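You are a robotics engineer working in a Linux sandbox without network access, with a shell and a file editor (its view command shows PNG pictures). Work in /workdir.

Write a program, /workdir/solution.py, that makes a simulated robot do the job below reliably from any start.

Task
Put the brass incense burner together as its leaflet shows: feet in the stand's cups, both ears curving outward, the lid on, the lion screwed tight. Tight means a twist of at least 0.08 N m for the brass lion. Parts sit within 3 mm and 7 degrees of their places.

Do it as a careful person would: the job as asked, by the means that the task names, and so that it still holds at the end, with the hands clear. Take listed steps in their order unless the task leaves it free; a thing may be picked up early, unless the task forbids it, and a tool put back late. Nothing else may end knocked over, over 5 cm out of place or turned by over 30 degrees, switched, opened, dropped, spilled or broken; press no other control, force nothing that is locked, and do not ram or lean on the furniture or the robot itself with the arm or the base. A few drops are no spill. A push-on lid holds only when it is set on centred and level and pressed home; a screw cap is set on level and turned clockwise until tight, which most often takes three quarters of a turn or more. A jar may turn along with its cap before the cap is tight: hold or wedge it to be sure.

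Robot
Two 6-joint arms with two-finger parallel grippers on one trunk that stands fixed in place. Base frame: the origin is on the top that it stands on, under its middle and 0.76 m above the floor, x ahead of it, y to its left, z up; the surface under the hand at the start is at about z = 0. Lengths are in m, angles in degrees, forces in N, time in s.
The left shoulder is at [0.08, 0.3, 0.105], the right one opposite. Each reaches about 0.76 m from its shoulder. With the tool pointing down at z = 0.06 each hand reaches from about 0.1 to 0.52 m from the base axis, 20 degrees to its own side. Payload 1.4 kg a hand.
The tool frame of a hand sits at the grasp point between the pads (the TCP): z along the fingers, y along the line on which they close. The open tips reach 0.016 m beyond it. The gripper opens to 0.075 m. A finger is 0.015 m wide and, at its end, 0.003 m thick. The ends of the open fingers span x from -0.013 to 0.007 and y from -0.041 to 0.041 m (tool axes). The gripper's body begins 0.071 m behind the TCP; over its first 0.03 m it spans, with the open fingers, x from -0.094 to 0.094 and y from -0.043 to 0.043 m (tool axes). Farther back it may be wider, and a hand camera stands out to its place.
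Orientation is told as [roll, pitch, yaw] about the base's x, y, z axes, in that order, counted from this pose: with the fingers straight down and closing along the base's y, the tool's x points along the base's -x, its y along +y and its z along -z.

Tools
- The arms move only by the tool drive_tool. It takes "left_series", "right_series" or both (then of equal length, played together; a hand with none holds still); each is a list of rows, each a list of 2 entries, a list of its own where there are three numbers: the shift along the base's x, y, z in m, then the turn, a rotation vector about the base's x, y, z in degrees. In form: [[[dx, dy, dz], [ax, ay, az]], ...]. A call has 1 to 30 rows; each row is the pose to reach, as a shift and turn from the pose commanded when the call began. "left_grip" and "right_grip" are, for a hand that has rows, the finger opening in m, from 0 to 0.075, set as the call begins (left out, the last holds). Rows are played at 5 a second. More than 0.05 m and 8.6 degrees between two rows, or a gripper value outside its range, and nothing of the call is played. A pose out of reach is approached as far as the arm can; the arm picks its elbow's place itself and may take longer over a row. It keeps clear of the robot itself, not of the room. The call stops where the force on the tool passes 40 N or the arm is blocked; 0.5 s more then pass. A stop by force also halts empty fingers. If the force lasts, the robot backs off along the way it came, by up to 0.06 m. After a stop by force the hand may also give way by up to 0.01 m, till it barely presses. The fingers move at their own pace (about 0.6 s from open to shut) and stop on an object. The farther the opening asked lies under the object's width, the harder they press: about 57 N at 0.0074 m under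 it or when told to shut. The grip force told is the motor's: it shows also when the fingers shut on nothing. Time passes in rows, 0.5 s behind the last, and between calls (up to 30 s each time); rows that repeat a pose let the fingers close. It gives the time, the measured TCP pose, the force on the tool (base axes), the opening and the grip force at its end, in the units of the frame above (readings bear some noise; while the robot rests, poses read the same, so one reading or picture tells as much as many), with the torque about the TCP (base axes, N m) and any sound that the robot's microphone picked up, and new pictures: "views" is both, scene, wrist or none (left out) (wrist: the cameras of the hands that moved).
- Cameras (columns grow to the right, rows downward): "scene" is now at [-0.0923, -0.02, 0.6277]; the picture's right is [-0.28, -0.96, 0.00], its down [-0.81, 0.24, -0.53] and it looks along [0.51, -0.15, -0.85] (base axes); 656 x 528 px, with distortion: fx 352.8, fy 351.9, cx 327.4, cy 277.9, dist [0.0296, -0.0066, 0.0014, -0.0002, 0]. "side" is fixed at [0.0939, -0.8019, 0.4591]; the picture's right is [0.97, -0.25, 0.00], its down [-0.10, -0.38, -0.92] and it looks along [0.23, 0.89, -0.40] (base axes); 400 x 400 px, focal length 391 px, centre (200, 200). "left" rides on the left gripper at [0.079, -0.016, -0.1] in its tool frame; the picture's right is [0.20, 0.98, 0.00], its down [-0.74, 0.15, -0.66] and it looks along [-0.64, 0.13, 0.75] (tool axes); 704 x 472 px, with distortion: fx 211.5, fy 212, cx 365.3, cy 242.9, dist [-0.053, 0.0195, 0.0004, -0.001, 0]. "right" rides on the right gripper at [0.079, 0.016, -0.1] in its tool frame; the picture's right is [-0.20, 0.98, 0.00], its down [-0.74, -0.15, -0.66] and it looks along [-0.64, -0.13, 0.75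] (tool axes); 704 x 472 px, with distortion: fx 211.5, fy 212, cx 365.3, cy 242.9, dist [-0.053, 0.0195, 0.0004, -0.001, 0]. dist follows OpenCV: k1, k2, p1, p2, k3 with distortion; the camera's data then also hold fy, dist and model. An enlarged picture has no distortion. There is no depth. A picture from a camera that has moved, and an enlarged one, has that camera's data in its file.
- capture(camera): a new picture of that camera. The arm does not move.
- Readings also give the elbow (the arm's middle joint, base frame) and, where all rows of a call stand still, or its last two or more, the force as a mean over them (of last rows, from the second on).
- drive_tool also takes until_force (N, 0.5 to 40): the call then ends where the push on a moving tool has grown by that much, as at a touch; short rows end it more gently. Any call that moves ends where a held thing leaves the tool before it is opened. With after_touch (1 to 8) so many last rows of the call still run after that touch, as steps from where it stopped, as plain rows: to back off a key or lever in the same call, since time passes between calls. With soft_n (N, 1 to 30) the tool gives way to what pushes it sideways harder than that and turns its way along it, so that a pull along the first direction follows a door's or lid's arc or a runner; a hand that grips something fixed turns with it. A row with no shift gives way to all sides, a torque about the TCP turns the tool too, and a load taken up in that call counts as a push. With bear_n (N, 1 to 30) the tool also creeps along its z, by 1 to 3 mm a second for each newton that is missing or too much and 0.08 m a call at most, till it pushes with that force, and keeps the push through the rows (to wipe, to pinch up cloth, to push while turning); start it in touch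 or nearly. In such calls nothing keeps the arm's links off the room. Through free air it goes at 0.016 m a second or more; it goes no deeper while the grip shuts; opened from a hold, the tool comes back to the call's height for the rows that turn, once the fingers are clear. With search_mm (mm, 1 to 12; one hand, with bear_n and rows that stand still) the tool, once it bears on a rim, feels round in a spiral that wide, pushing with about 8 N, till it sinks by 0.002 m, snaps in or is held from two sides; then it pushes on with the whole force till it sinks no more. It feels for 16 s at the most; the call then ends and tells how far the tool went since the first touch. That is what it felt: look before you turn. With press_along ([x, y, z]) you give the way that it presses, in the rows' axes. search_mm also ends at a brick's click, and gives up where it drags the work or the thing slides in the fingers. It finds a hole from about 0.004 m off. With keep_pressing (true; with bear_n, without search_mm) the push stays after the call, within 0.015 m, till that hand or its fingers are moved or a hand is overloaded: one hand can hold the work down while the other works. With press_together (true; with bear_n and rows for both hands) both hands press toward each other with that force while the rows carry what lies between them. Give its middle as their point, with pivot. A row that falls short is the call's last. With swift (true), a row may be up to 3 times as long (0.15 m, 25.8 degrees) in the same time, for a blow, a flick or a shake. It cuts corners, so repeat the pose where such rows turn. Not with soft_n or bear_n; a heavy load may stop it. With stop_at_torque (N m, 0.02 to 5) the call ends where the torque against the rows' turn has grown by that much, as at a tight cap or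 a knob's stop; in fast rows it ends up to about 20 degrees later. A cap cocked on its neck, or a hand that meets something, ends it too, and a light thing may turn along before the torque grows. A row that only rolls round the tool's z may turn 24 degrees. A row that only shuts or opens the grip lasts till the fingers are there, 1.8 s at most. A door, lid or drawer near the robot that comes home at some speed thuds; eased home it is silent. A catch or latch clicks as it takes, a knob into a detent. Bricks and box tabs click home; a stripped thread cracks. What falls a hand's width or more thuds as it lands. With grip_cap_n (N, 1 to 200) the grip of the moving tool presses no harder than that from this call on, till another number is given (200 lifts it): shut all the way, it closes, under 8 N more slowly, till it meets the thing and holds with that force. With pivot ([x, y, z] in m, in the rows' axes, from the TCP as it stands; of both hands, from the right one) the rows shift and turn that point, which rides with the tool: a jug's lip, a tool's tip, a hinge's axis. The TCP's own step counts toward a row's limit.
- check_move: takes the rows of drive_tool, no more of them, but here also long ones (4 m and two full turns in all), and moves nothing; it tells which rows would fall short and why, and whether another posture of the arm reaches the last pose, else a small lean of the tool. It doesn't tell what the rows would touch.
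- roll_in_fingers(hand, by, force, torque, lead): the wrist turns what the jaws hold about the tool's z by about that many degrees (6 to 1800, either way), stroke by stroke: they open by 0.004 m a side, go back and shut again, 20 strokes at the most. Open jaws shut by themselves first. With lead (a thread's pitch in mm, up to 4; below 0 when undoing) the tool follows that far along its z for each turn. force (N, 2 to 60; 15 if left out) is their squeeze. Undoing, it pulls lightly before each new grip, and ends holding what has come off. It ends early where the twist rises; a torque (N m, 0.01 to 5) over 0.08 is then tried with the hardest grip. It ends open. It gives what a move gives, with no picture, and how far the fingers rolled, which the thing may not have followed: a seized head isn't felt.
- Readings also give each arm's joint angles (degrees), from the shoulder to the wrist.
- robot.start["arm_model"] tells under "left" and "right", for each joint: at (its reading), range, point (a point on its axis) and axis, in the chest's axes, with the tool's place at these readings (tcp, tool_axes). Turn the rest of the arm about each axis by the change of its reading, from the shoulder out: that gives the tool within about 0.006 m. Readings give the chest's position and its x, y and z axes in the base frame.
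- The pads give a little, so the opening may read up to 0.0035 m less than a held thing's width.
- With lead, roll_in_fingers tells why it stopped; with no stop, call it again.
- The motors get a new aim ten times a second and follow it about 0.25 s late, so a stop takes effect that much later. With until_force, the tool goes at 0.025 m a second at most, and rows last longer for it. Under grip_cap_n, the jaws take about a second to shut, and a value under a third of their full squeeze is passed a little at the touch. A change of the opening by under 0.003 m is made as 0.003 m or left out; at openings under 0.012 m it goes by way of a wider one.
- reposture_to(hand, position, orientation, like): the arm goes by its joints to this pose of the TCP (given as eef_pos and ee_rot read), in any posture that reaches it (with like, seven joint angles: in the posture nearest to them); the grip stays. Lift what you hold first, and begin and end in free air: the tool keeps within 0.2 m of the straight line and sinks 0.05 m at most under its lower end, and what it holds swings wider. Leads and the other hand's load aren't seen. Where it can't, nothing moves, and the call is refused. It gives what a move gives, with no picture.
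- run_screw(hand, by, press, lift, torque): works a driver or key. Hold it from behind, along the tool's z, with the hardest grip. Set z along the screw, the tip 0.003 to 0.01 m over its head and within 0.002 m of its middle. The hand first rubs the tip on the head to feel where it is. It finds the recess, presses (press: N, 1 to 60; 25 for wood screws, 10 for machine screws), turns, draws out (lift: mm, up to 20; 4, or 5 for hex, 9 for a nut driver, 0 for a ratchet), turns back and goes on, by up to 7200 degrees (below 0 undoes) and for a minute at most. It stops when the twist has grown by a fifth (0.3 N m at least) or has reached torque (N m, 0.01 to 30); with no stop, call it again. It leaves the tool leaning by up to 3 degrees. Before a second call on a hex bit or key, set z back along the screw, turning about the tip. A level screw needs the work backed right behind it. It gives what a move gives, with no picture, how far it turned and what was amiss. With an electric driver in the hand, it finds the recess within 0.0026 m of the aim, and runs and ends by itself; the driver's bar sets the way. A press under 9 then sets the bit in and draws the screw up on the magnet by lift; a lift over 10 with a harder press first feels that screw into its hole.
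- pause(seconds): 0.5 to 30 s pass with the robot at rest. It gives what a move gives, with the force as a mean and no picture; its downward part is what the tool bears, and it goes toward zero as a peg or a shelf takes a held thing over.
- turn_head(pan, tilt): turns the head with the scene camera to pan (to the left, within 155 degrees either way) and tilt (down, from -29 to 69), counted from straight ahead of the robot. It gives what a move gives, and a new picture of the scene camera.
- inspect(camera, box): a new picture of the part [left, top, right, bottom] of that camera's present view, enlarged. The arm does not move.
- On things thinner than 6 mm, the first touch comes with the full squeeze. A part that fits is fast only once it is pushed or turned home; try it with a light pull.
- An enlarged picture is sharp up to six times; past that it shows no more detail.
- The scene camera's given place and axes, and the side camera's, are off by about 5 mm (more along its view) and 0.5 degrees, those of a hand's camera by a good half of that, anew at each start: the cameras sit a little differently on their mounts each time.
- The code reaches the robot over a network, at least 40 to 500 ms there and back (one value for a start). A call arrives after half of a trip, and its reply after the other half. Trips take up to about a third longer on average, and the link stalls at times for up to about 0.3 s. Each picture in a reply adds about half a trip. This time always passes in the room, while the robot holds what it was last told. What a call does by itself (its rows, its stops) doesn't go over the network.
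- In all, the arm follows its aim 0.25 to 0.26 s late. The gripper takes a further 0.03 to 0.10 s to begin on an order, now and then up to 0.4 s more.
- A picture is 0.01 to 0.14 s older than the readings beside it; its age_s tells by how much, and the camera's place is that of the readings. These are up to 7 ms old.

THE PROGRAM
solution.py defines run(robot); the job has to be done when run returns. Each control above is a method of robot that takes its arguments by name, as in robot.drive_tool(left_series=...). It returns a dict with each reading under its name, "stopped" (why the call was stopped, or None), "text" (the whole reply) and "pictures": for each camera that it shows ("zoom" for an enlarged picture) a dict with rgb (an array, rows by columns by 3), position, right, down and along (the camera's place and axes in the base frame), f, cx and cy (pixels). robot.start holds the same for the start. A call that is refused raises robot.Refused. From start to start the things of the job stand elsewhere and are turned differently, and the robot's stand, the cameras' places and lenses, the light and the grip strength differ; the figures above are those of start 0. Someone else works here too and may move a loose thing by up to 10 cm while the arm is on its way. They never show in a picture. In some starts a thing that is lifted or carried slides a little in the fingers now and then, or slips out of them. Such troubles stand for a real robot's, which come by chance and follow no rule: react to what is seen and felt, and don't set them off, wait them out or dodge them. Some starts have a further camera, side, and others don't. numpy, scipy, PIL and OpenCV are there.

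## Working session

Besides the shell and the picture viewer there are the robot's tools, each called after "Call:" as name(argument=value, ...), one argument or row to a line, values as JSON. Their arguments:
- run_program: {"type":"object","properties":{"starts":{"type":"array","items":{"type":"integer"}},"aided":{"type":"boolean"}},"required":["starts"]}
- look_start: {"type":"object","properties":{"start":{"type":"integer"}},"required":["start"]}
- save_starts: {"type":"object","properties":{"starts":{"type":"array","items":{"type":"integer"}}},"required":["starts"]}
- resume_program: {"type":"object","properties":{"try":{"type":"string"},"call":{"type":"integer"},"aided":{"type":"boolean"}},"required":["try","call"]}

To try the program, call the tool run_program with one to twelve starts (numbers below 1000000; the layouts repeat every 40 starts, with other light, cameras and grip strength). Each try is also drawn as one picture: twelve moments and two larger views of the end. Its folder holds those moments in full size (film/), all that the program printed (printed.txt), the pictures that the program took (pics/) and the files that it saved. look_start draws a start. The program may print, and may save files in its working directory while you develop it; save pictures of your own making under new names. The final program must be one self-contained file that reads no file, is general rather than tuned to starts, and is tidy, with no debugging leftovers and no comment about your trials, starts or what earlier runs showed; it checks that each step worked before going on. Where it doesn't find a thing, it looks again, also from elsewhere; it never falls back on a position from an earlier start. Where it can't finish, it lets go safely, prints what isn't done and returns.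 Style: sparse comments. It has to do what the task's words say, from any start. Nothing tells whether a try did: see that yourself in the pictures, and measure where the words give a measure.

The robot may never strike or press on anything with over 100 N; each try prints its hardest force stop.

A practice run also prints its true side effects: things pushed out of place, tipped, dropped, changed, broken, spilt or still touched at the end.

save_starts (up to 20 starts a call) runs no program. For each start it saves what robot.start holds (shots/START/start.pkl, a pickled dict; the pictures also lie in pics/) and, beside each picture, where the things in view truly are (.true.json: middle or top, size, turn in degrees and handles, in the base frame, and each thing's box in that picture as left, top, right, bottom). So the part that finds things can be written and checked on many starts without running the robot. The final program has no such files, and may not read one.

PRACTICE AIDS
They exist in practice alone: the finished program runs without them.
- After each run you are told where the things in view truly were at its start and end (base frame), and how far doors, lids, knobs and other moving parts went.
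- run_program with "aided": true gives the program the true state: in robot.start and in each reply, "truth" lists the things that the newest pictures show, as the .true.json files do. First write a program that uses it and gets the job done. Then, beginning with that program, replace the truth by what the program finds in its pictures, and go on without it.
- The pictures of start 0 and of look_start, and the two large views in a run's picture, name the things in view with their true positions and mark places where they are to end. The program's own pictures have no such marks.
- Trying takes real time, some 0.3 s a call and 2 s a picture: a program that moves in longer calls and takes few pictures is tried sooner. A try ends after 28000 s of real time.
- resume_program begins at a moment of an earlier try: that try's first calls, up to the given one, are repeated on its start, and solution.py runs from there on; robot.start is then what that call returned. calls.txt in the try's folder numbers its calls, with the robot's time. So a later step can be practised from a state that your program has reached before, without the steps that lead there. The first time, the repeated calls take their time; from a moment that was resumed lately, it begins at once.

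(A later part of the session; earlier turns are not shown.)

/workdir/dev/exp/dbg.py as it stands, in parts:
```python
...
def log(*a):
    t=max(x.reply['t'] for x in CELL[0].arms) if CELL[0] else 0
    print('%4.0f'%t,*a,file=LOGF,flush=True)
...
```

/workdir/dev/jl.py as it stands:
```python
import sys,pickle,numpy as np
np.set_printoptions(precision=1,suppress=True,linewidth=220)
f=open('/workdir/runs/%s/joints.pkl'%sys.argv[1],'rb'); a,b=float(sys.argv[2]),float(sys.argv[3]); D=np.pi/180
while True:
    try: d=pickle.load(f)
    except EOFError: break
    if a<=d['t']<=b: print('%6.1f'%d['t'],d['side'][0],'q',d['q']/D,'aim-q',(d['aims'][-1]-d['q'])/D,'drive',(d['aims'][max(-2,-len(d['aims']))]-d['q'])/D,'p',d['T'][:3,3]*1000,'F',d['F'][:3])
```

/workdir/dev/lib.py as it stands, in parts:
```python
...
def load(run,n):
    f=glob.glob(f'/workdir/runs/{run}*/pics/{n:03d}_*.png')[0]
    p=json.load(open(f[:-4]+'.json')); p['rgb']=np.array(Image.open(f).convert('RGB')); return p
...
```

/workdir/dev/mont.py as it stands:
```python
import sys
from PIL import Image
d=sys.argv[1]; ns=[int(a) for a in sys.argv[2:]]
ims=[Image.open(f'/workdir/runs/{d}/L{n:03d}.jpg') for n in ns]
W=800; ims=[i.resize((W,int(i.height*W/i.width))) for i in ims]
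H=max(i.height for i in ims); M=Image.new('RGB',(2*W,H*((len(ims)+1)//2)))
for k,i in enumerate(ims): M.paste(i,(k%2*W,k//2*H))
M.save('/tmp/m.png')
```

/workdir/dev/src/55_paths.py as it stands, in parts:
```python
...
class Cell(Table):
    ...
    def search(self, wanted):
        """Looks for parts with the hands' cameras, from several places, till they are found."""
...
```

```bash
cd /workdir/dev && grep -v "NOTE inspect\|NOTE capture" ../runs/042_start67/log.txt | awk '$1>=150 && $1<=1000' | cut -c1-330 | grep -v "withdraw$\|checkpoint" | head -120
```

```text
 153  look 14 r ok x1 ear:0.83/0.86 block:0.48/0.61 hand [ 0.9 -2.8  0.8 -0.  -0.1 -0.5] subj [-0.   0.   0.1 -0.2] 0.2s
 161    shut right 28.9 54.0
 161   grasp ear gap 28.9 of 30.0
 161 draw_out right
 175  look 15 r ok x1 block:0.38/0.48 ear:0.69/0.73 hand [ 1.3  0.3 -3.3 -0.3  0.2 -0.1] subj [-3.3 -6.1  0.8  0.9] hold [-0.7 -1.5 -0.2  1.2  0.3 -0.5] 0.2s
 178  look 16 r ok x1 ear:0.68/0.74 hand [ 0.7  0.2  1.2  0.  -0.2  0.1] subj [-3.8 -7.2  9.8  0. ] hold [ 1.   0.4 -1.7 -0.6  0.6 -0.1] 0.1s
 178 seat right
 178    STOPPED stopped in row 28 (right hand): the held thing left the tool; the commanded pose is now the measured one
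 187 TROUBLE stopped in row 28 (right hand): the held thing left the tool; the commanded pose is now the measured one @ play<play<follow<travel<g
 191 lose right
 204 overview 4.1s stand [349.2  68.9  17.2] d[ -0.  -0. -10.] bowl [348.8  69.2  78.4] d[ -0.   0. -10.] lid [240.5 154.4  25. ] d[  0.   0. -10.] block? [517.1 -44.7  14.6] d[  0.  -0. -10.] ear? [501.9  -7.3  52. ] d[  0.  -0. -10.] lion [256.7 -66.3  10.4] d[-9.  3.  1.]
 204 TROUBLE the ear is not to be found @ advance<g<work<run<run
 214 overview 7.2s stand [349.2  69.   17.2] d[ -0.  -0. -10.] bowl [348.8  69.2  78.5] d[ -0.   0. -10.] lid [240.5 154.4  25. ] d[  0.   0. -10.] block? [517.1 -44.7  14.6] d[  0.  -0. -10.] ear? [501.9  -7.3  52. ] d[  0.  -0. -10.] lion [256.9 -66.4  10.1] d[-9.  3.  1.]
 214 search ear
 276 MOVE ear 5.6 r w30 z58 t45>68 3s
 287 TROUBLE the block has been moved @ glance<glance<travel<g<approach
 287   glance r staS0.68 lidS0.83 bloW0.04 bloS0.04 0.2s
 304 overview 4.0s stand [349.2  68.9  17.2] d[ -0.  -0. -10.] bowl [348.8  69.2  78.4] d[ -0.   0. -10.] lid [240.5 154.4  25. ] d[  0.   0. -10.] block? [517.1 -44.7  14.6] d[  0.  -0. -10.] ear? [494.   81.9  43.4] d[ 4.  0. -9.] lion [257.  -66.4   9.7] d[-9.  3.  1.]
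 304 search ear
 348   sit ear True [-2.   0.2 -0.7 -0.1  0.  -1.4]
 358 MOVE ear 9.9 r w30 z57 t52>-47 PASS@[ 39 -12  19] 0s
 364 TROUBLE the ear is not where it was expected @ look<look<approach<pick<advance
 364  look 17 r FAIL x2 ear:0.18/0.07 stand:0.68/0.65 bowl:0.50/0.68 hand [0. 0. 0. 0. 0. 0.] subj [0. 0. 0. 0.] 0.5s
 379 overview 4.4s stand [349.2  69.   17.2] d[ -0.  -0. -10.] bowl [348.8  69.2  78.4] d[ -0.   0. -10.] lid [240.5 154.4  25. ] d[  0.   0. -10.] block [517.1 -44.7  14.6] d[  0.  -0. -10.] lion [257.2 -66.4   9.5] d[-9.  3.  1.]
 379 search ear
 515 MOVE ear 1.6 r w30 z58 t35>60 3s
 527 TROUBLE the block has been moved @ glance<glance<travel<g<approach
 527   glance r staS0.67 lidS0.84 bloW0.03 bloS0.03 0.2s
 544 overview 4.2s stand [349.2  68.9  17.2] d[ -0.  -0. -10.] bowl [348.8  69.2  78.4] d[ -0.   0. -10.] lid [240.5 154.4  25. ] d[  0.   0. -10.] block? [517.1 -44.7  14.6] d[  0.  -0. -10.] ear? [492.   59.2  40.4] d[ 4.  1. -9.] lion [257.3 -66.5   9.2] d[-9.  3.  1.]
 544 search ear
 635 MOVE ear 3.7 r w30 z58 t35>60 3s
 646 TROUBLE the block has been moved @ glance<glance<travel<g<approach
 646   glance r staS0.68 lidS0.84 bloW0.04 bloS0.04 0.2s
 663 overview 4.1s stand [349.2  68.9  17.2] d[ -0.  -0. -10.] bowl [348.8  69.2  78.4] d[ -0.   0. -10.] lid [240.5 154.4  25. ] d[  0.   0. -10.] block? [517.1 -44.7  14.6] d[  0.  -0. -10.] ear? [486.9  64.1  45.3] d[ 4.  0. -9.] lion [257.5 -66.5   8.9] d[-9.  3.  1.]
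 663 search ear
 754 MOVE ear 7.8 r w30 z58 t35>60 4s
 766  look 18 r ok x2 ear:0.68/0.82 hand [ 2.1  1.   0.6  0.1 -0.5 -0. ] subj [-4.9 13.5  8.2 -0.3] 0.3s
 766   glance r staS0.65 lidS0.83 earW0.68 earS0.81 lioS0.73 0.3s
 770  look 19 r ok x1 ear:0.60/0.82 hand [ 1.1 -1.4  0.6 -0.  -0.2 -0.1] subj [-0.1 -0.1  0.2 -0.6] 0.2s
 778    shut right 29.1 54.1
 778   grasp ear gap 29.1 of 30.0
 778 draw_out right
 797  look 20 r ok x1 ear:0.69/0.84 hand [ 0.1 -0.3  1.5  0.1  0.1  0.6] subj [-1.8 -0.7 26.  -2.6] hold [ 1.4  1.  -4.6  2.4  4.5  2.4] 0.1s
 797 seat right
 804    carried gap 28.9
 804  look 21 r ok x1 bowl:0.56/0.65 stand:-1.00/0.62 ear:0.72/0.61 hand [-1.2 -0.7 -0.4 -0.2  0.2  0.5] subj [-0.3  0.1  0.1  0.1] hold [-0.4 -0.1  0.6  0.1 -0.1 -0.1] 0.3s
 813  look 22 r ok x1 bowl:0.53/0.65 stand:-1.00/0.62 ear:0.72/0.64 hand [-0.9  0.3  0.2  0.   0.2  0.4] subj [0.  0.  0.1 0.1] hold [-0.2 -0.1  0.2 -0.  -0.1 -0.1] 0.3s
 821  look 23 r ok x1 bowl:0.54/0.65 stand:-1.00/0.61 ear:0.68/0.64 hand [ 0.5 -0.4  0.4 -0.   0.   0.1] subj [-0.1 -0.1  0.1 -0. ] hold [-0.  -0.   0.1 -0.  -0.   0. ] 0.3s
 821   align [ 0.3 -0.5  1.2  0.  -0.   0.4]
 838  look 24 r ok x1 bowl:0.34/0.55 stand:-1.00/0.65 ear:0.72/0.59 hand [-0.  -0.2 -0.5 -0.1  0.   0. ] subj [-0.1  0.1  0.1  0.1] hold [-0.2  0.1  0.3 -0.9  0.2 -0.2] 0.2s
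 838   lower True [ 0.7 -0.1 -0.6  0.  -0.   0.7]
 845  look 25 r ok x1 ear:0.74/0.83 stand:-1.00/0.65 bowl:0.62/0.64 hand [ 1.2 -0.   0.3  0.  -0.1 -0.5] subj [-0.7  0.1  1.1  0.8] 0.3s
 845   sit ear True [ 0.2 -0.1  0.3  0.   0.8  1.5]
 854 overview 4.2s stand [349.2  68.9  17.2] d[ -0.  -0. -10.] bowl [348.8  69.2  78.5] d[ -0.   0. -10.] lid [240.5 154.4  25. ] d[  0.   0. -10.] block [485.5  34.5  14. ] d[ -0.  -0. -10.] ear [518.1  16.9  54.7] d[  0.  -0. -10.] ear [374.4 135.9 129.4] d[  0.   0. -10.] lion [257.6 -66.5   8.7] d[-9.  3.  1.]
 854 MOVE ear 9.8 r w30 z58 t66>-58 PASS@[30 12 19] 4s
 868   glance r staS0.65 lidS0.85 earW0.90 earS0.85 lioS0.74 0.3s
 872  look 26 r ok x1 ear:0.80/0.83 block:0.29/0.66 hand [-0.5  1.2  0.9  0.3 -0.   0.3] subj [ 0.7 -0.  -0.2 -1.3] 0.2s
 872   glance r staS0.67 lidS0.85 earW0.79 earS0.80 lioS0.73 0.2s
 877  look 27 r ok x1 ear:0.70/0.75 block:0.39/0.67 hand [ 0.1 -1.   0.4  0.1 -0.1 -0.2] subj [ 0.3 -0.1 -0.4 -0.7] 0.2s
 882    shut right 29.1 54.5
 882   grasp ear gap 29.1 of 30.0
 882 draw_out right
 895  look 28 r ok x1 block:0.51/0.66 ear:0.64/0.59 hand [ 1.4  1.1 -0.8  0.1 -0.2  0.2] subj [-0.3  0.1  0.5 -0.4] hold [ 0.  -0.7 -0.5  4.   3.7  2.1] 0.2s
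 898  look 29 r ok x1 ear:0.59/0.58 hand [ 0.1 -0.1  0.2  0.2  0.  -0.1] subj [ 0.3 -0.8 17.6 -4.6] hold [-0.  -0.1  0.2  0.2  0.4  0. ] 0.1s
 898 hand_over right
 909    carried gap 29.1
 909  look 30 r ok x1 ear:0.53/0.00 hand [ 0. -0.  0.  0. -0. -0.] subj [-210.   112.5  122.4   74.9] hold [-0.  -0.   0.1  0.5  0.2  0.1] 0.1s
 914 TROUBLE the ear is not where it was expected @ look<look<approach<hand_over<g
 914  look 31 l FAIL x2 ear:0.30/0.01 hand [0. 0. 0. 0. 0. 0.] subj [-0.  0.  0.  0.] 0.3s
 934   glance r staW0.76 staS0.67 lidW0.77 lidS0.80 lioW0.57 lioS0.73 0.4s
 938    carried gap 29.1
 938 overview 0.3s stand [349.2  68.9  17.2] d[ -0.  -0. -10.] bowl [348.8  69.2  78.4] d[ -0.   0. -10.] lid [240.5 154.4  25. ] d[  0.   0. -10.] block [485.7  34.6  14. ] d[ -0.  -0. -10.] ear [ 226.  -251.6  128.5] d[ 8.  0. -6.] ear [374.4 136.  129.4] d[  0.   0. -10.] lion [257.7 -66.6   8.5] d[-9.  3.  1.]
 938 MOVE ear 9.8 r w30 z58 t14>-58 PASS@[30 12 19] 0s
 938 hand_over right
 948    carried gap 28.9
 948 TROUBLE the ear has swung in the fingers @ look<look<hand_over<g<deliver
 948  look 32 r FAIL x2 ear:0.62/0.00 hand [ 0. -0.  0.  0. -0. -0.] subj [101.6 389.   59.3 128.2] hold [ -1.   -2.4   8.    0.5 -11.   -3.2] 0.2s
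 960   glance r staW0.76 staS0.68 lidW0.79 lidS0.80 lioW0.57 lioS0.73 0.3s
 965    carried gap 28.7
 965 overview 0.4s stand [349.1  68.9  17.2] d[ -0.  -0. -10.] bowl [348.8  69.2  78.5] d[ -0.   0. -10.] lid [240.5 154.4  25. ] d[  0.   0. -10.] block [485.7  34.6  14. ] d[ -0.  -0. -10.] ear [ 228.6 -250.7  126.3] d[ 7.  1. -7.] ear [374.5 135.9 129.3] d[  0.   0. -10.] lion [257.8 -66.6   8.2] d[-9.  3.  1.]
 965 MOVE ear 10.0 r w30 z58 t18>-43 PASS@[ 39 -12  19] 0s
 965 hand_over right
 976    carried gap 28.7
 976  look 33 r ok x1 ear:0.55/0.67 hand [-0.1  3.5  2.6  0.1 -2.1  1.4] subj [ 182.7  144.1   70.5 -105.7] hold [-1.  -3.   0.8 -1.8 -1.2 -2.9] 0.1s
 989   glance l lioW0.61 lioS0.71 0.2s
 991  look 34 l ok x1 ear:0.77/0.75 hand [-1.2  1.2 -0.4  1.  -0.1 -0.1] subj [ 3.  -0.7 -2.2 -1.6] 0.1s
 994  look 35 l ok x1 ear:0.76/0.73 hand [-1.2 -0.1 -0.4  0.2 -0.  -0. ] subj [-0.1 -0.   0.2  0.1] 0.1s
```

View /workdir/runs/042_start67/film.png

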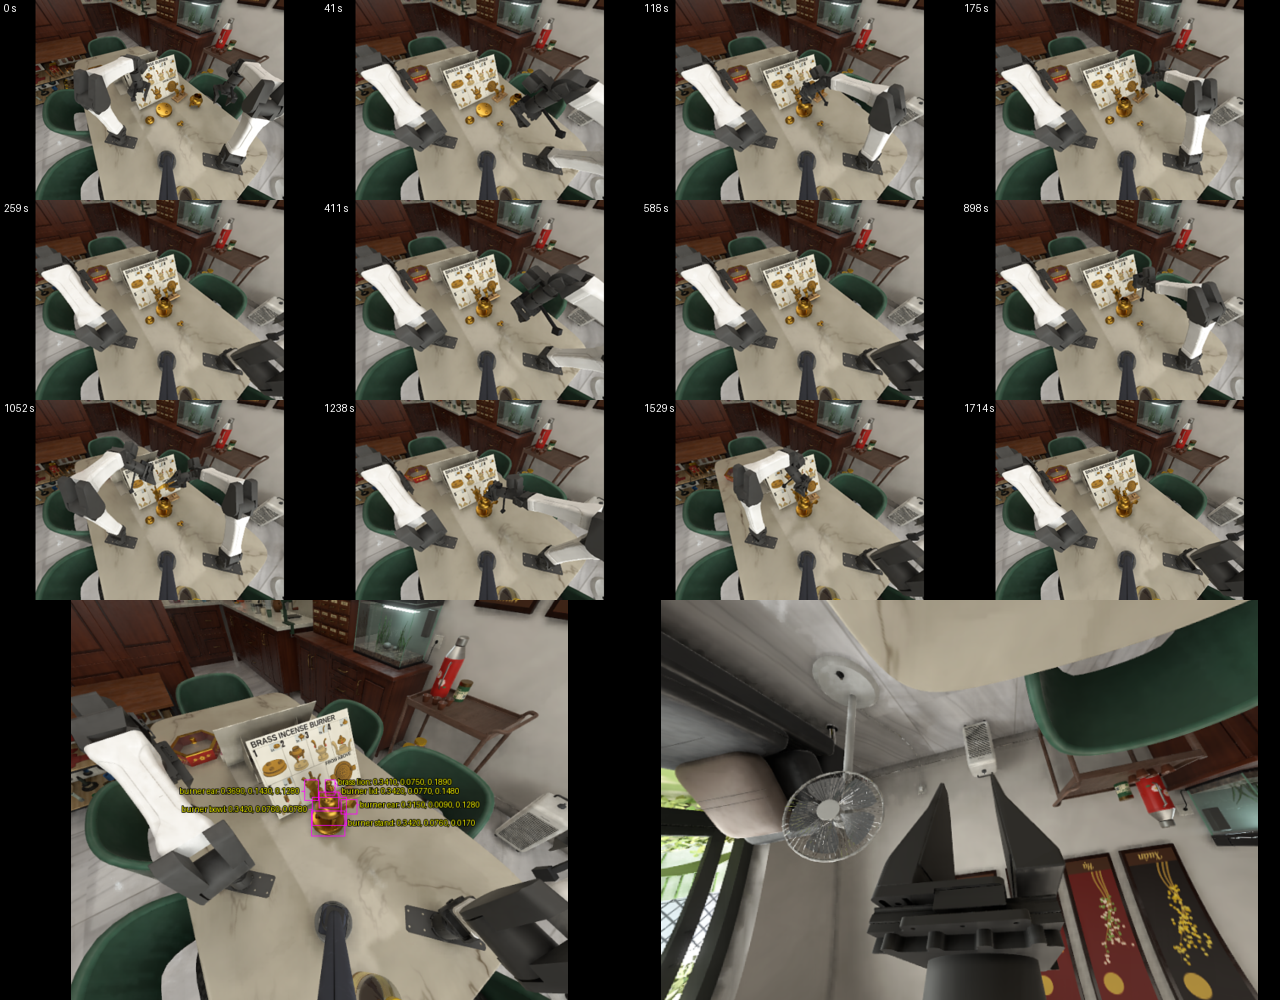

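```bash
cd /workdir/dev && python3 mont.py 042_start67 14 15 16 18 && python3 jl.py 042_start67 158 192 | cut -c1-200; cat ../runs/042_start67/printed.txt | head -20; ls ../runs/042_start67 | grep -v "^L"
```

```text
 158.4 r q [ 23.7  32.1  81.5  18.2  68.2 -18.4] aim-q [ 0.   0.5 -0.2 -0.2 -0.1 -0.1] drive [ 0.   0.5 -0.2 -1.1 -0.9 -0.1] p [548.6 -31.8  98.9] F [-1.5 -1.7 -0.9]
 160.1 r q [ 23.8  32.1  81.5  18.1  68.2 -18.4] aim-q [-0.   0.5 -0.2 -0.3 -0.2 -0.2] drive [-0.   0.5 -0.2 -1.2 -0.2 -0.8] p [548.9 -31.5  99.2] F [-1.   0.   1.1]
 161.3 r q [ 23.7  32.2  81.3  18.2  68.1 -18.5] aim-q [ 0.   0.4 -0.  -0.4 -0.1 -0.1] drive [ 0.   0.4 -0.  -0.4 -0.1 -0.1] p [549.  -31.4  99.3] F [-0.5 -0.3  1.5]
 163.0 r q [ 23.4  31.8  82.4  16.6  67.3 -18. ] aim-q [ 0.2 -0.3  0.3 -1.   0.3 -0.2] drive [-0.2 -1.   1.1 -2.  -0.5  0.4] p [550.1 -32.4  99.7] F [-0.6 -0.6  0.3]
 164.7 r q [ 23.4  31.9  82.2  16.8  67.4 -18.1] aim-q [ 0.1 -0.5 -0.1 -0.6  0.2 -0.1] drive [ 0.5 -1.2  0.8  0.3  1.  -0.8] p [549.8 -31.9  99.8] F [-0.6 -0.4 -1.6]
 166.4 r q [ 23.6  31.8  82.3  16.8  67.8 -18. ] aim-q [-0.1 -0.5 -0.7  0.  -0.2 -0.2] drive [ 0.3 -1.2 -1.5  1.   0.5 -0.8] p [549.6 -31.5 100. ] F [ 0.6 -0.5 -1.4]
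 168.0 r q [ 23.5  31.8  81.6  18.3  67.9 -18. ] aim-q [ 0.  -0.6 -0.5 -0.9 -0.3 -0.2] drive [-0.4 -1.3 -1.3  0.1  0.5 -0.8] p [548.3 -33.2 101.2] F [-0.1  0.3 -0.9]
 169.7 r q [ 23.5  31.8  81.4  18.6  67.8 -18.1] aim-q [ 0.  -0.7 -0.8 -0.6 -0.2 -0.1] drive [ 0.2 -1.4 -1.6  0.4  0.1 -0.8] p [548.  -33.2 101.6] F [-1.  -0.3 -2.4]
 171.4 r q [ 23.6  31.8  81.   19.3  68.1 -18.1] aim-q [-0.  -0.8 -0.9 -0.6 -0.5 -0.1] drive [ 0.1 -1.5 -1.8  0.3  0.3 -0.8] p [547.8 -33.8 102.8] F [-0.2  0.1 -3.3]
 173.0 r q [ 23.6  31.8  80.4  20.4  68.1 -18.3] aim-q [-0.  -0.9 -0.9 -1.2 -0.5  0.1] drive [-0.2 -1.6 -1.7 -0.2 -1.2 -0.5] p [546.6 -34.4 103.9] F [ 0.6 -0.3 -2.1]
 174.7 r q [ 23.5  31.8  80.   21.5  68.  -18.4] aim-q [ 0.1 -0.9 -1.  -1.5 -0.4  0.2] drive [-0.1 -1.6 -1.9 -0.6 -1.2  0.8] p [545.2 -35.7 104.4] F [ 0.   0.  -1.2]
 178.1 r q [ 23.8  31.7  77.2  25.9  69.9 -19. ] aim-q [ 0.1 -0.4 -1.2 -1.3 -0.6  0.5] drive [ 0.5 -1.1 -2.1 -0.4  0.1 -0.1] p [543.4 -39.6 111.6] F [-2.3 -1.2 -3.3]
 186.7 r q [52.  25.7 67.5 32.3 79.5 -6.5] aim-q [ 0.8 -1.4  0.4  0.  -0.8  0.3] drive [ 1.1 -1.9  0.9 -0.7 -0.1  0.8] p [379.  149.8 214.7] F [0.5 0.9 0.6]
 188.2 l q [-49.5 -30.3 100.7  74.6  90.7   1. ] aim-q [-0.2  0.1 -0.1 -0.1 -0.2 -0.2] drive [-0.2  0.1 -0.1 -0.1 -0.2 -0.2] p [188.2 451.9 249.6] F [1.  0.4 0.5]
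 189.2 l q [-49.5 -30.3 100.7  74.6  90.7   1. ] aim-q [-0.3  0.1 -0.1 -0.1 -0.2 -0.3] drive [-0.3  0.1 -0.1 -0.1 -0.2 -0.3] p [188.2 451.8 249.6] F [0.2 1.5 0.4]
 190.7 r q [52.  25.8 67.5 32.4 79.4 -6.5] aim-q [-0.   0.2 -0.3 -0.9 -0.2 -0. ] drive [-0.   0.2 -0.3 -0.9 -0.2 -0. ] p [378.8 150.2 214.7] F [-2.3 -3.  -3. ]
 192.0 r q [52.1 25.7 67.5 31.5 79.5 -6.5] aim-q [-0.   0.2 -0.4 -0.1 -0.2 -0.1] drive [-0.   0.2 -0.4 -0.1 -0.2 -0.1] p [380.1 151.9 217.3] F [1.1 1.5 0.8]
Trying again: stopped in row 28 (right hand): the held thing left the tool; the commanded pose is now the measured one
Trying again: the ear is not to be found
Trying again: the block has been moved
Trying again: the ear is not where it was expected
Trying again: the block has been moved
Trying again: the block has been moved
Trying again: the ear is not where it was expected
Trying again: the ear has swung in the fingers
The burner is assembled.
calls.txt
ck_01.pkl
ck_02.pkl
ck_03.pkl
ck_04.pkl
ck_05.pkl
ck_06.pkl
ck_07.pkl
ck_08.pkl
ck_09.pkl
ck_10.pkl
ck_11.pkl
ck_12.pkl
ck_13.pkl
ck_14.pkl
ck_15.pkl
ck_16.pkl
film
film.png
joints.pkl
log.txt
pics
printed.txt
solution.py
```

View /tmp/m.png

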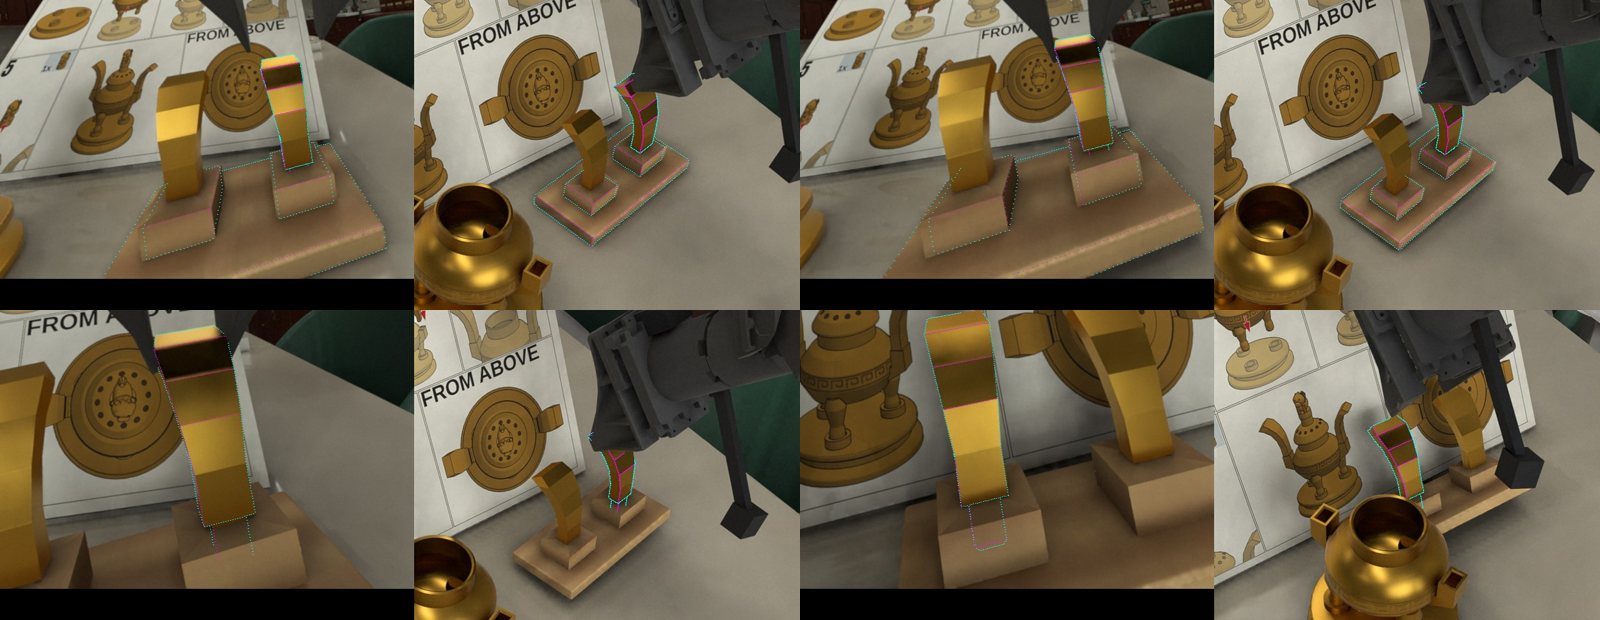

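```bash
cd /workdir/dev && cat > t71.py <<'E'
import pickle,glob,numpy as np,re
for d in sorted(glob.glob('/workdir/runs/0[34][0-9]_start*')):
    if int(d.split('/')[-1][:3])<38: continue
    try: L=open(d+'/log.txt').read().splitlines(); f=open(d+'/joints.pkl','rb')
    except Exception: continue
    J=[]
    while True:
        try: J.append(pickle.load(f))
        except EOFError: break
    out=[]
    for i,l in enumerate(L):
        if 'draw_out' in l:
            t0=float(l.split()[0]); side=l.split()[-1]
            nx=next((m for m in L[i:] if ' look ' in m),None)
            if not nx: continue
            t1=float(nx.split()[0]); js=[j for j in J if j['side']==side and t0-0.6<=j['t']<=t1+0.6]
            if js: out.append('%.0f%s'%((js[-1]['T'][2,3]-js[0]['T'][2,3])*1000,re.search(r'block:(\S+)',nx).group(1).join('()') if 'block' in nx else '(-)'))
    print(d.split('/')[-1],*out)
E
python3 t71.py; grep -v "NOTE inspect\|NOTE capture" ../runs/042_start68/log.txt | grep "MOVE\|TROUBLE\|overview" | cut -c1-330 | head -30
```

```text
038_start44 22(0.50/0.63)
038_start56 20(0.44/0.56)
038_start57 13(0.42/0.55) 18(0.41/0.50)
038_start58 23(0.52/0.65)
038_start59 18(0.47/0.47)
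038_start60
038_start61 8(0.50/0.53)
038_start62 18(0.44/0.57)
038_start63 20(0.44/0.50) 18(0.54/0.55)
038_start64 21(0.51/0.43)
039_start40 19(0.54/0.50)
039_start41 18(0.34/0.59)
039_start42 20(0.50/0.52)
039_start43 26(0.38/0.56) 24(0.46/0.57)
039_start45 15(0.43/0.56)
039_start46 16(0.55/0.51)
039_start47 19(0.34/0.54)
039_start48 21(0.56/0.58)
039_start49 17(0.51/0.53)
039_start50 17(0.49/0.66) 26(0.56/0.66)
039_start51 17(0.46/0.44)
039_start52 17(0.36/0.38)
042_start46 17(0.40/0.51)
042_start47 18(0.36/0.54)
042_start49 20(0.50/0.53)
042_start53 15(0.34/0.60)
042_start54 20(0.55/0.47) 19(0.50/0.48)
042_start55 17(0.47/0.59) 23(0.57/0.59)
042_start58
042_start65 18(0.47/0.51)
042_start66 13(0.42/0.43)
042_start67 5(0.38/0.48) 22(-) 18(0.51/0.66)
042_start68
042_start69 15(0.39/0.50)
  14 overview 5.7s stand [298.1  72.9  17.2] d[ -0.  -0. -10.] bowl [ 270.7 -115.5   52.1] d[ -0.  -0. -10.] lid [235.  218.6  25. ] d[ -0.  -0. -10.] block [464.6   6.5  13.8] d[  0.   0. -10.] ear [344.7 180.3  12.4] d[ -0. -10.  -1.] ear [212.9  21.4  12. ] d[ -0. -10.  -1.] lion [162.6 129.3  10.9] d[-10.   3.   1.]
  53 MOVE ear 11.4 l w11 z39 t23>23 DOWN [14. -6.] 1s
 134 overview 0.4s stand [298.1  72.8  17.2] d[ -0.   0. -10.] bowl [ 270.8 -115.5   52.1] d[ -0.  -0. -10.] lid [235.  218.5  25. ] d[ -0.  -0. -10.] block [464.5   6.5  13.8] d[  0.   0. -10.] ear [123.5 -87.8  12.1] d[ -0. -10.  -1.] ear [212.8  21.3  12.2] d[ -0. -10.  -1.] lion [162.6 129.4  10.7] d[-10.   3.   1.]
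 134 MOVE ear 12.4 r w11 z53 t17>17 DOWN [40. -7.] 1s
 213 overview 0.5s stand [298.2  72.9  17.2] d[ -0.  -0. -10.] bowl [ 270.7 -115.5   52.1] d[ -0.  -0. -10.] lid [235.  218.6  25. ] d[ -0.  -0. -10.] block [464.5   6.5  13.8] d[  0.   0. -10.] ear [123.3 -87.8  12.5] d[ -0. -10.  -1.] ear [400.8 -99.7  12.2] d[ -0. -10.  -1.] lion [162.7 129.4  10.5] d[-10.   3.   1.]
 213 MOVE bowl 0.0 l w58 z98 t36>36 3s
 297 overview 0.3s stand [298.3  72.9  17.2] d[  0.  -0. -10.] bowl [298.4  72.4  78.8] d[ -0.   0. -10.] lid [235.  218.6  25. ] d[ -0.  -0. -10.] block [464.3   6.6  13.9] d[ -0.   0. -10.] ear [123.2 -87.8  12.8] d[ -0. -10.  -1.] ear [400.6 -99.7  12.4] d[ -0. -10.  -1.] lion [162.8 129.5  10.1] d[-10.   3.   1.]
 297 MOVE ear 5.2 r w11 z9 t9>47 PASS@[ 39 -12  19] 2s
 368 MOVE ear 0.6 l w30 z58 t-52>52 0s
 421 overview 0.4s stand [298.3  72.9  17.2] d[  0.  -0. -10.] bowl [298.3  72.5  78.7] d[ -0.   0. -10.] lid [235.  218.5  25. ] d[ -0.  -0. -10.] block [464.4   6.6  13.9] d[  0.   0. -10.] ear [123.2 -87.7  12.8] d[ -0. -10.  -1.] ear [349.6  21.1 129.6] d[  0.  -0. -10.] lion [163.  129.6   9.7] d[-10.   3.   1.]
 421 MOVE ear 5.2 r w11 z25 t-7>-52 PASS@[ 39 -12  19] 2s
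 496 MOVE ear 0.2 l w30 z57 t99>28 0s
 558 overview 0.5s stand [298.3  72.9  17.2] d[  0.  -0. -10.] bowl [298.3  72.5  78.8] d[ -0.   0. -10.] lid [235.  218.6  25. ] d[ -0.  -0. -10.] block [464.4   6.6  13.9] d[  0.   0. -10.] ear [247.9 124.4 129. ] d[  0.   0. -10.] ear [349.5  21.2 129.7] d[  0.  -0. -10.] lion [163.  129.6   9.6] d[-10.   3.   1.]
 558 MOVE lid 0.7 l w22 z38 t28>28 1s
 572 TROUBLE the lid is not where it was expected @ look<look<approach<pick<advance
 592 overview 2.9s stand [298.3  72.9  17.2] d[  0.  -0. -10.] bowl [298.3  72.5  78.7] d[ -0.   0. -10.] lid [197.8 300.6  24.9] d[  0.   0. -10.] block [464.4   6.6  13.9] d[  0.   0. -10.] ear [248.  124.4 128.9] d[  0.   0. -10.] ear [349.6  21.2 129.6] d[  0.  -0. -10.] lion [163.1 129.6   9.4] d[-10.   3.   1.]
 592 MOVE lid 0.2 r w22 z38 t52>52 1s
 693 overview 0.5s stand [298.3  72.8  17.2] d[  0.  -0. -10.] bowl [298.1  72.4  79. ] d[  0.  -0. -10.] lid [298.5  72.2 149.2] d[  0.   0. -10.] block [464.3   6.7  13.9] d[ -0.   0. -10.] ear [247.6 124.1 129.1] d[  0.   0. -10.] ear [349.5  21.  129.6] d[  0.  -0. -10.] lion [163.2 129.7   9.1] d[-10.   3.   1.]
 693 MOVE lion 4.7 l w23 z5 t43>-52 1s
 771 overview 0.6s stand [298.3  72.8  17.2] d[  0.  -0. -10.] bowl [298.1  72.3  79. ] d[  0.  -0. -10.] lid [298.7  71.7 149.5] d[  0.   0. -10.] block [464.3   6.7  13.9] d[ -0.   0. -10.] ear [247.6 124.1 129.2] d[  0.   0. -10.] ear [349.3  21.  129.8] d[  0.  -0. -10.] lion [299.   71.9 194.3] d[  0.  -0. -10.]
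1287 overview 0.6s stand [298.2  72.8  17.2] d[ -0.  -0. -10.] bowl [297.6  71.9  78.9] d[  0.  -0. -10.] lid [297.6  71.2 149.3] d[  0.  -0. -10.] block [464.2   6.8  14. ] d[ -0.   0. -10.] ear [247.3 124.  129. ] d[  0.   0. -10.] ear [348.2  20.  129.5] d[  0.  -0. -10.] lion [297.8  71.2 191.2] d[ -0.   0. -10.]
```

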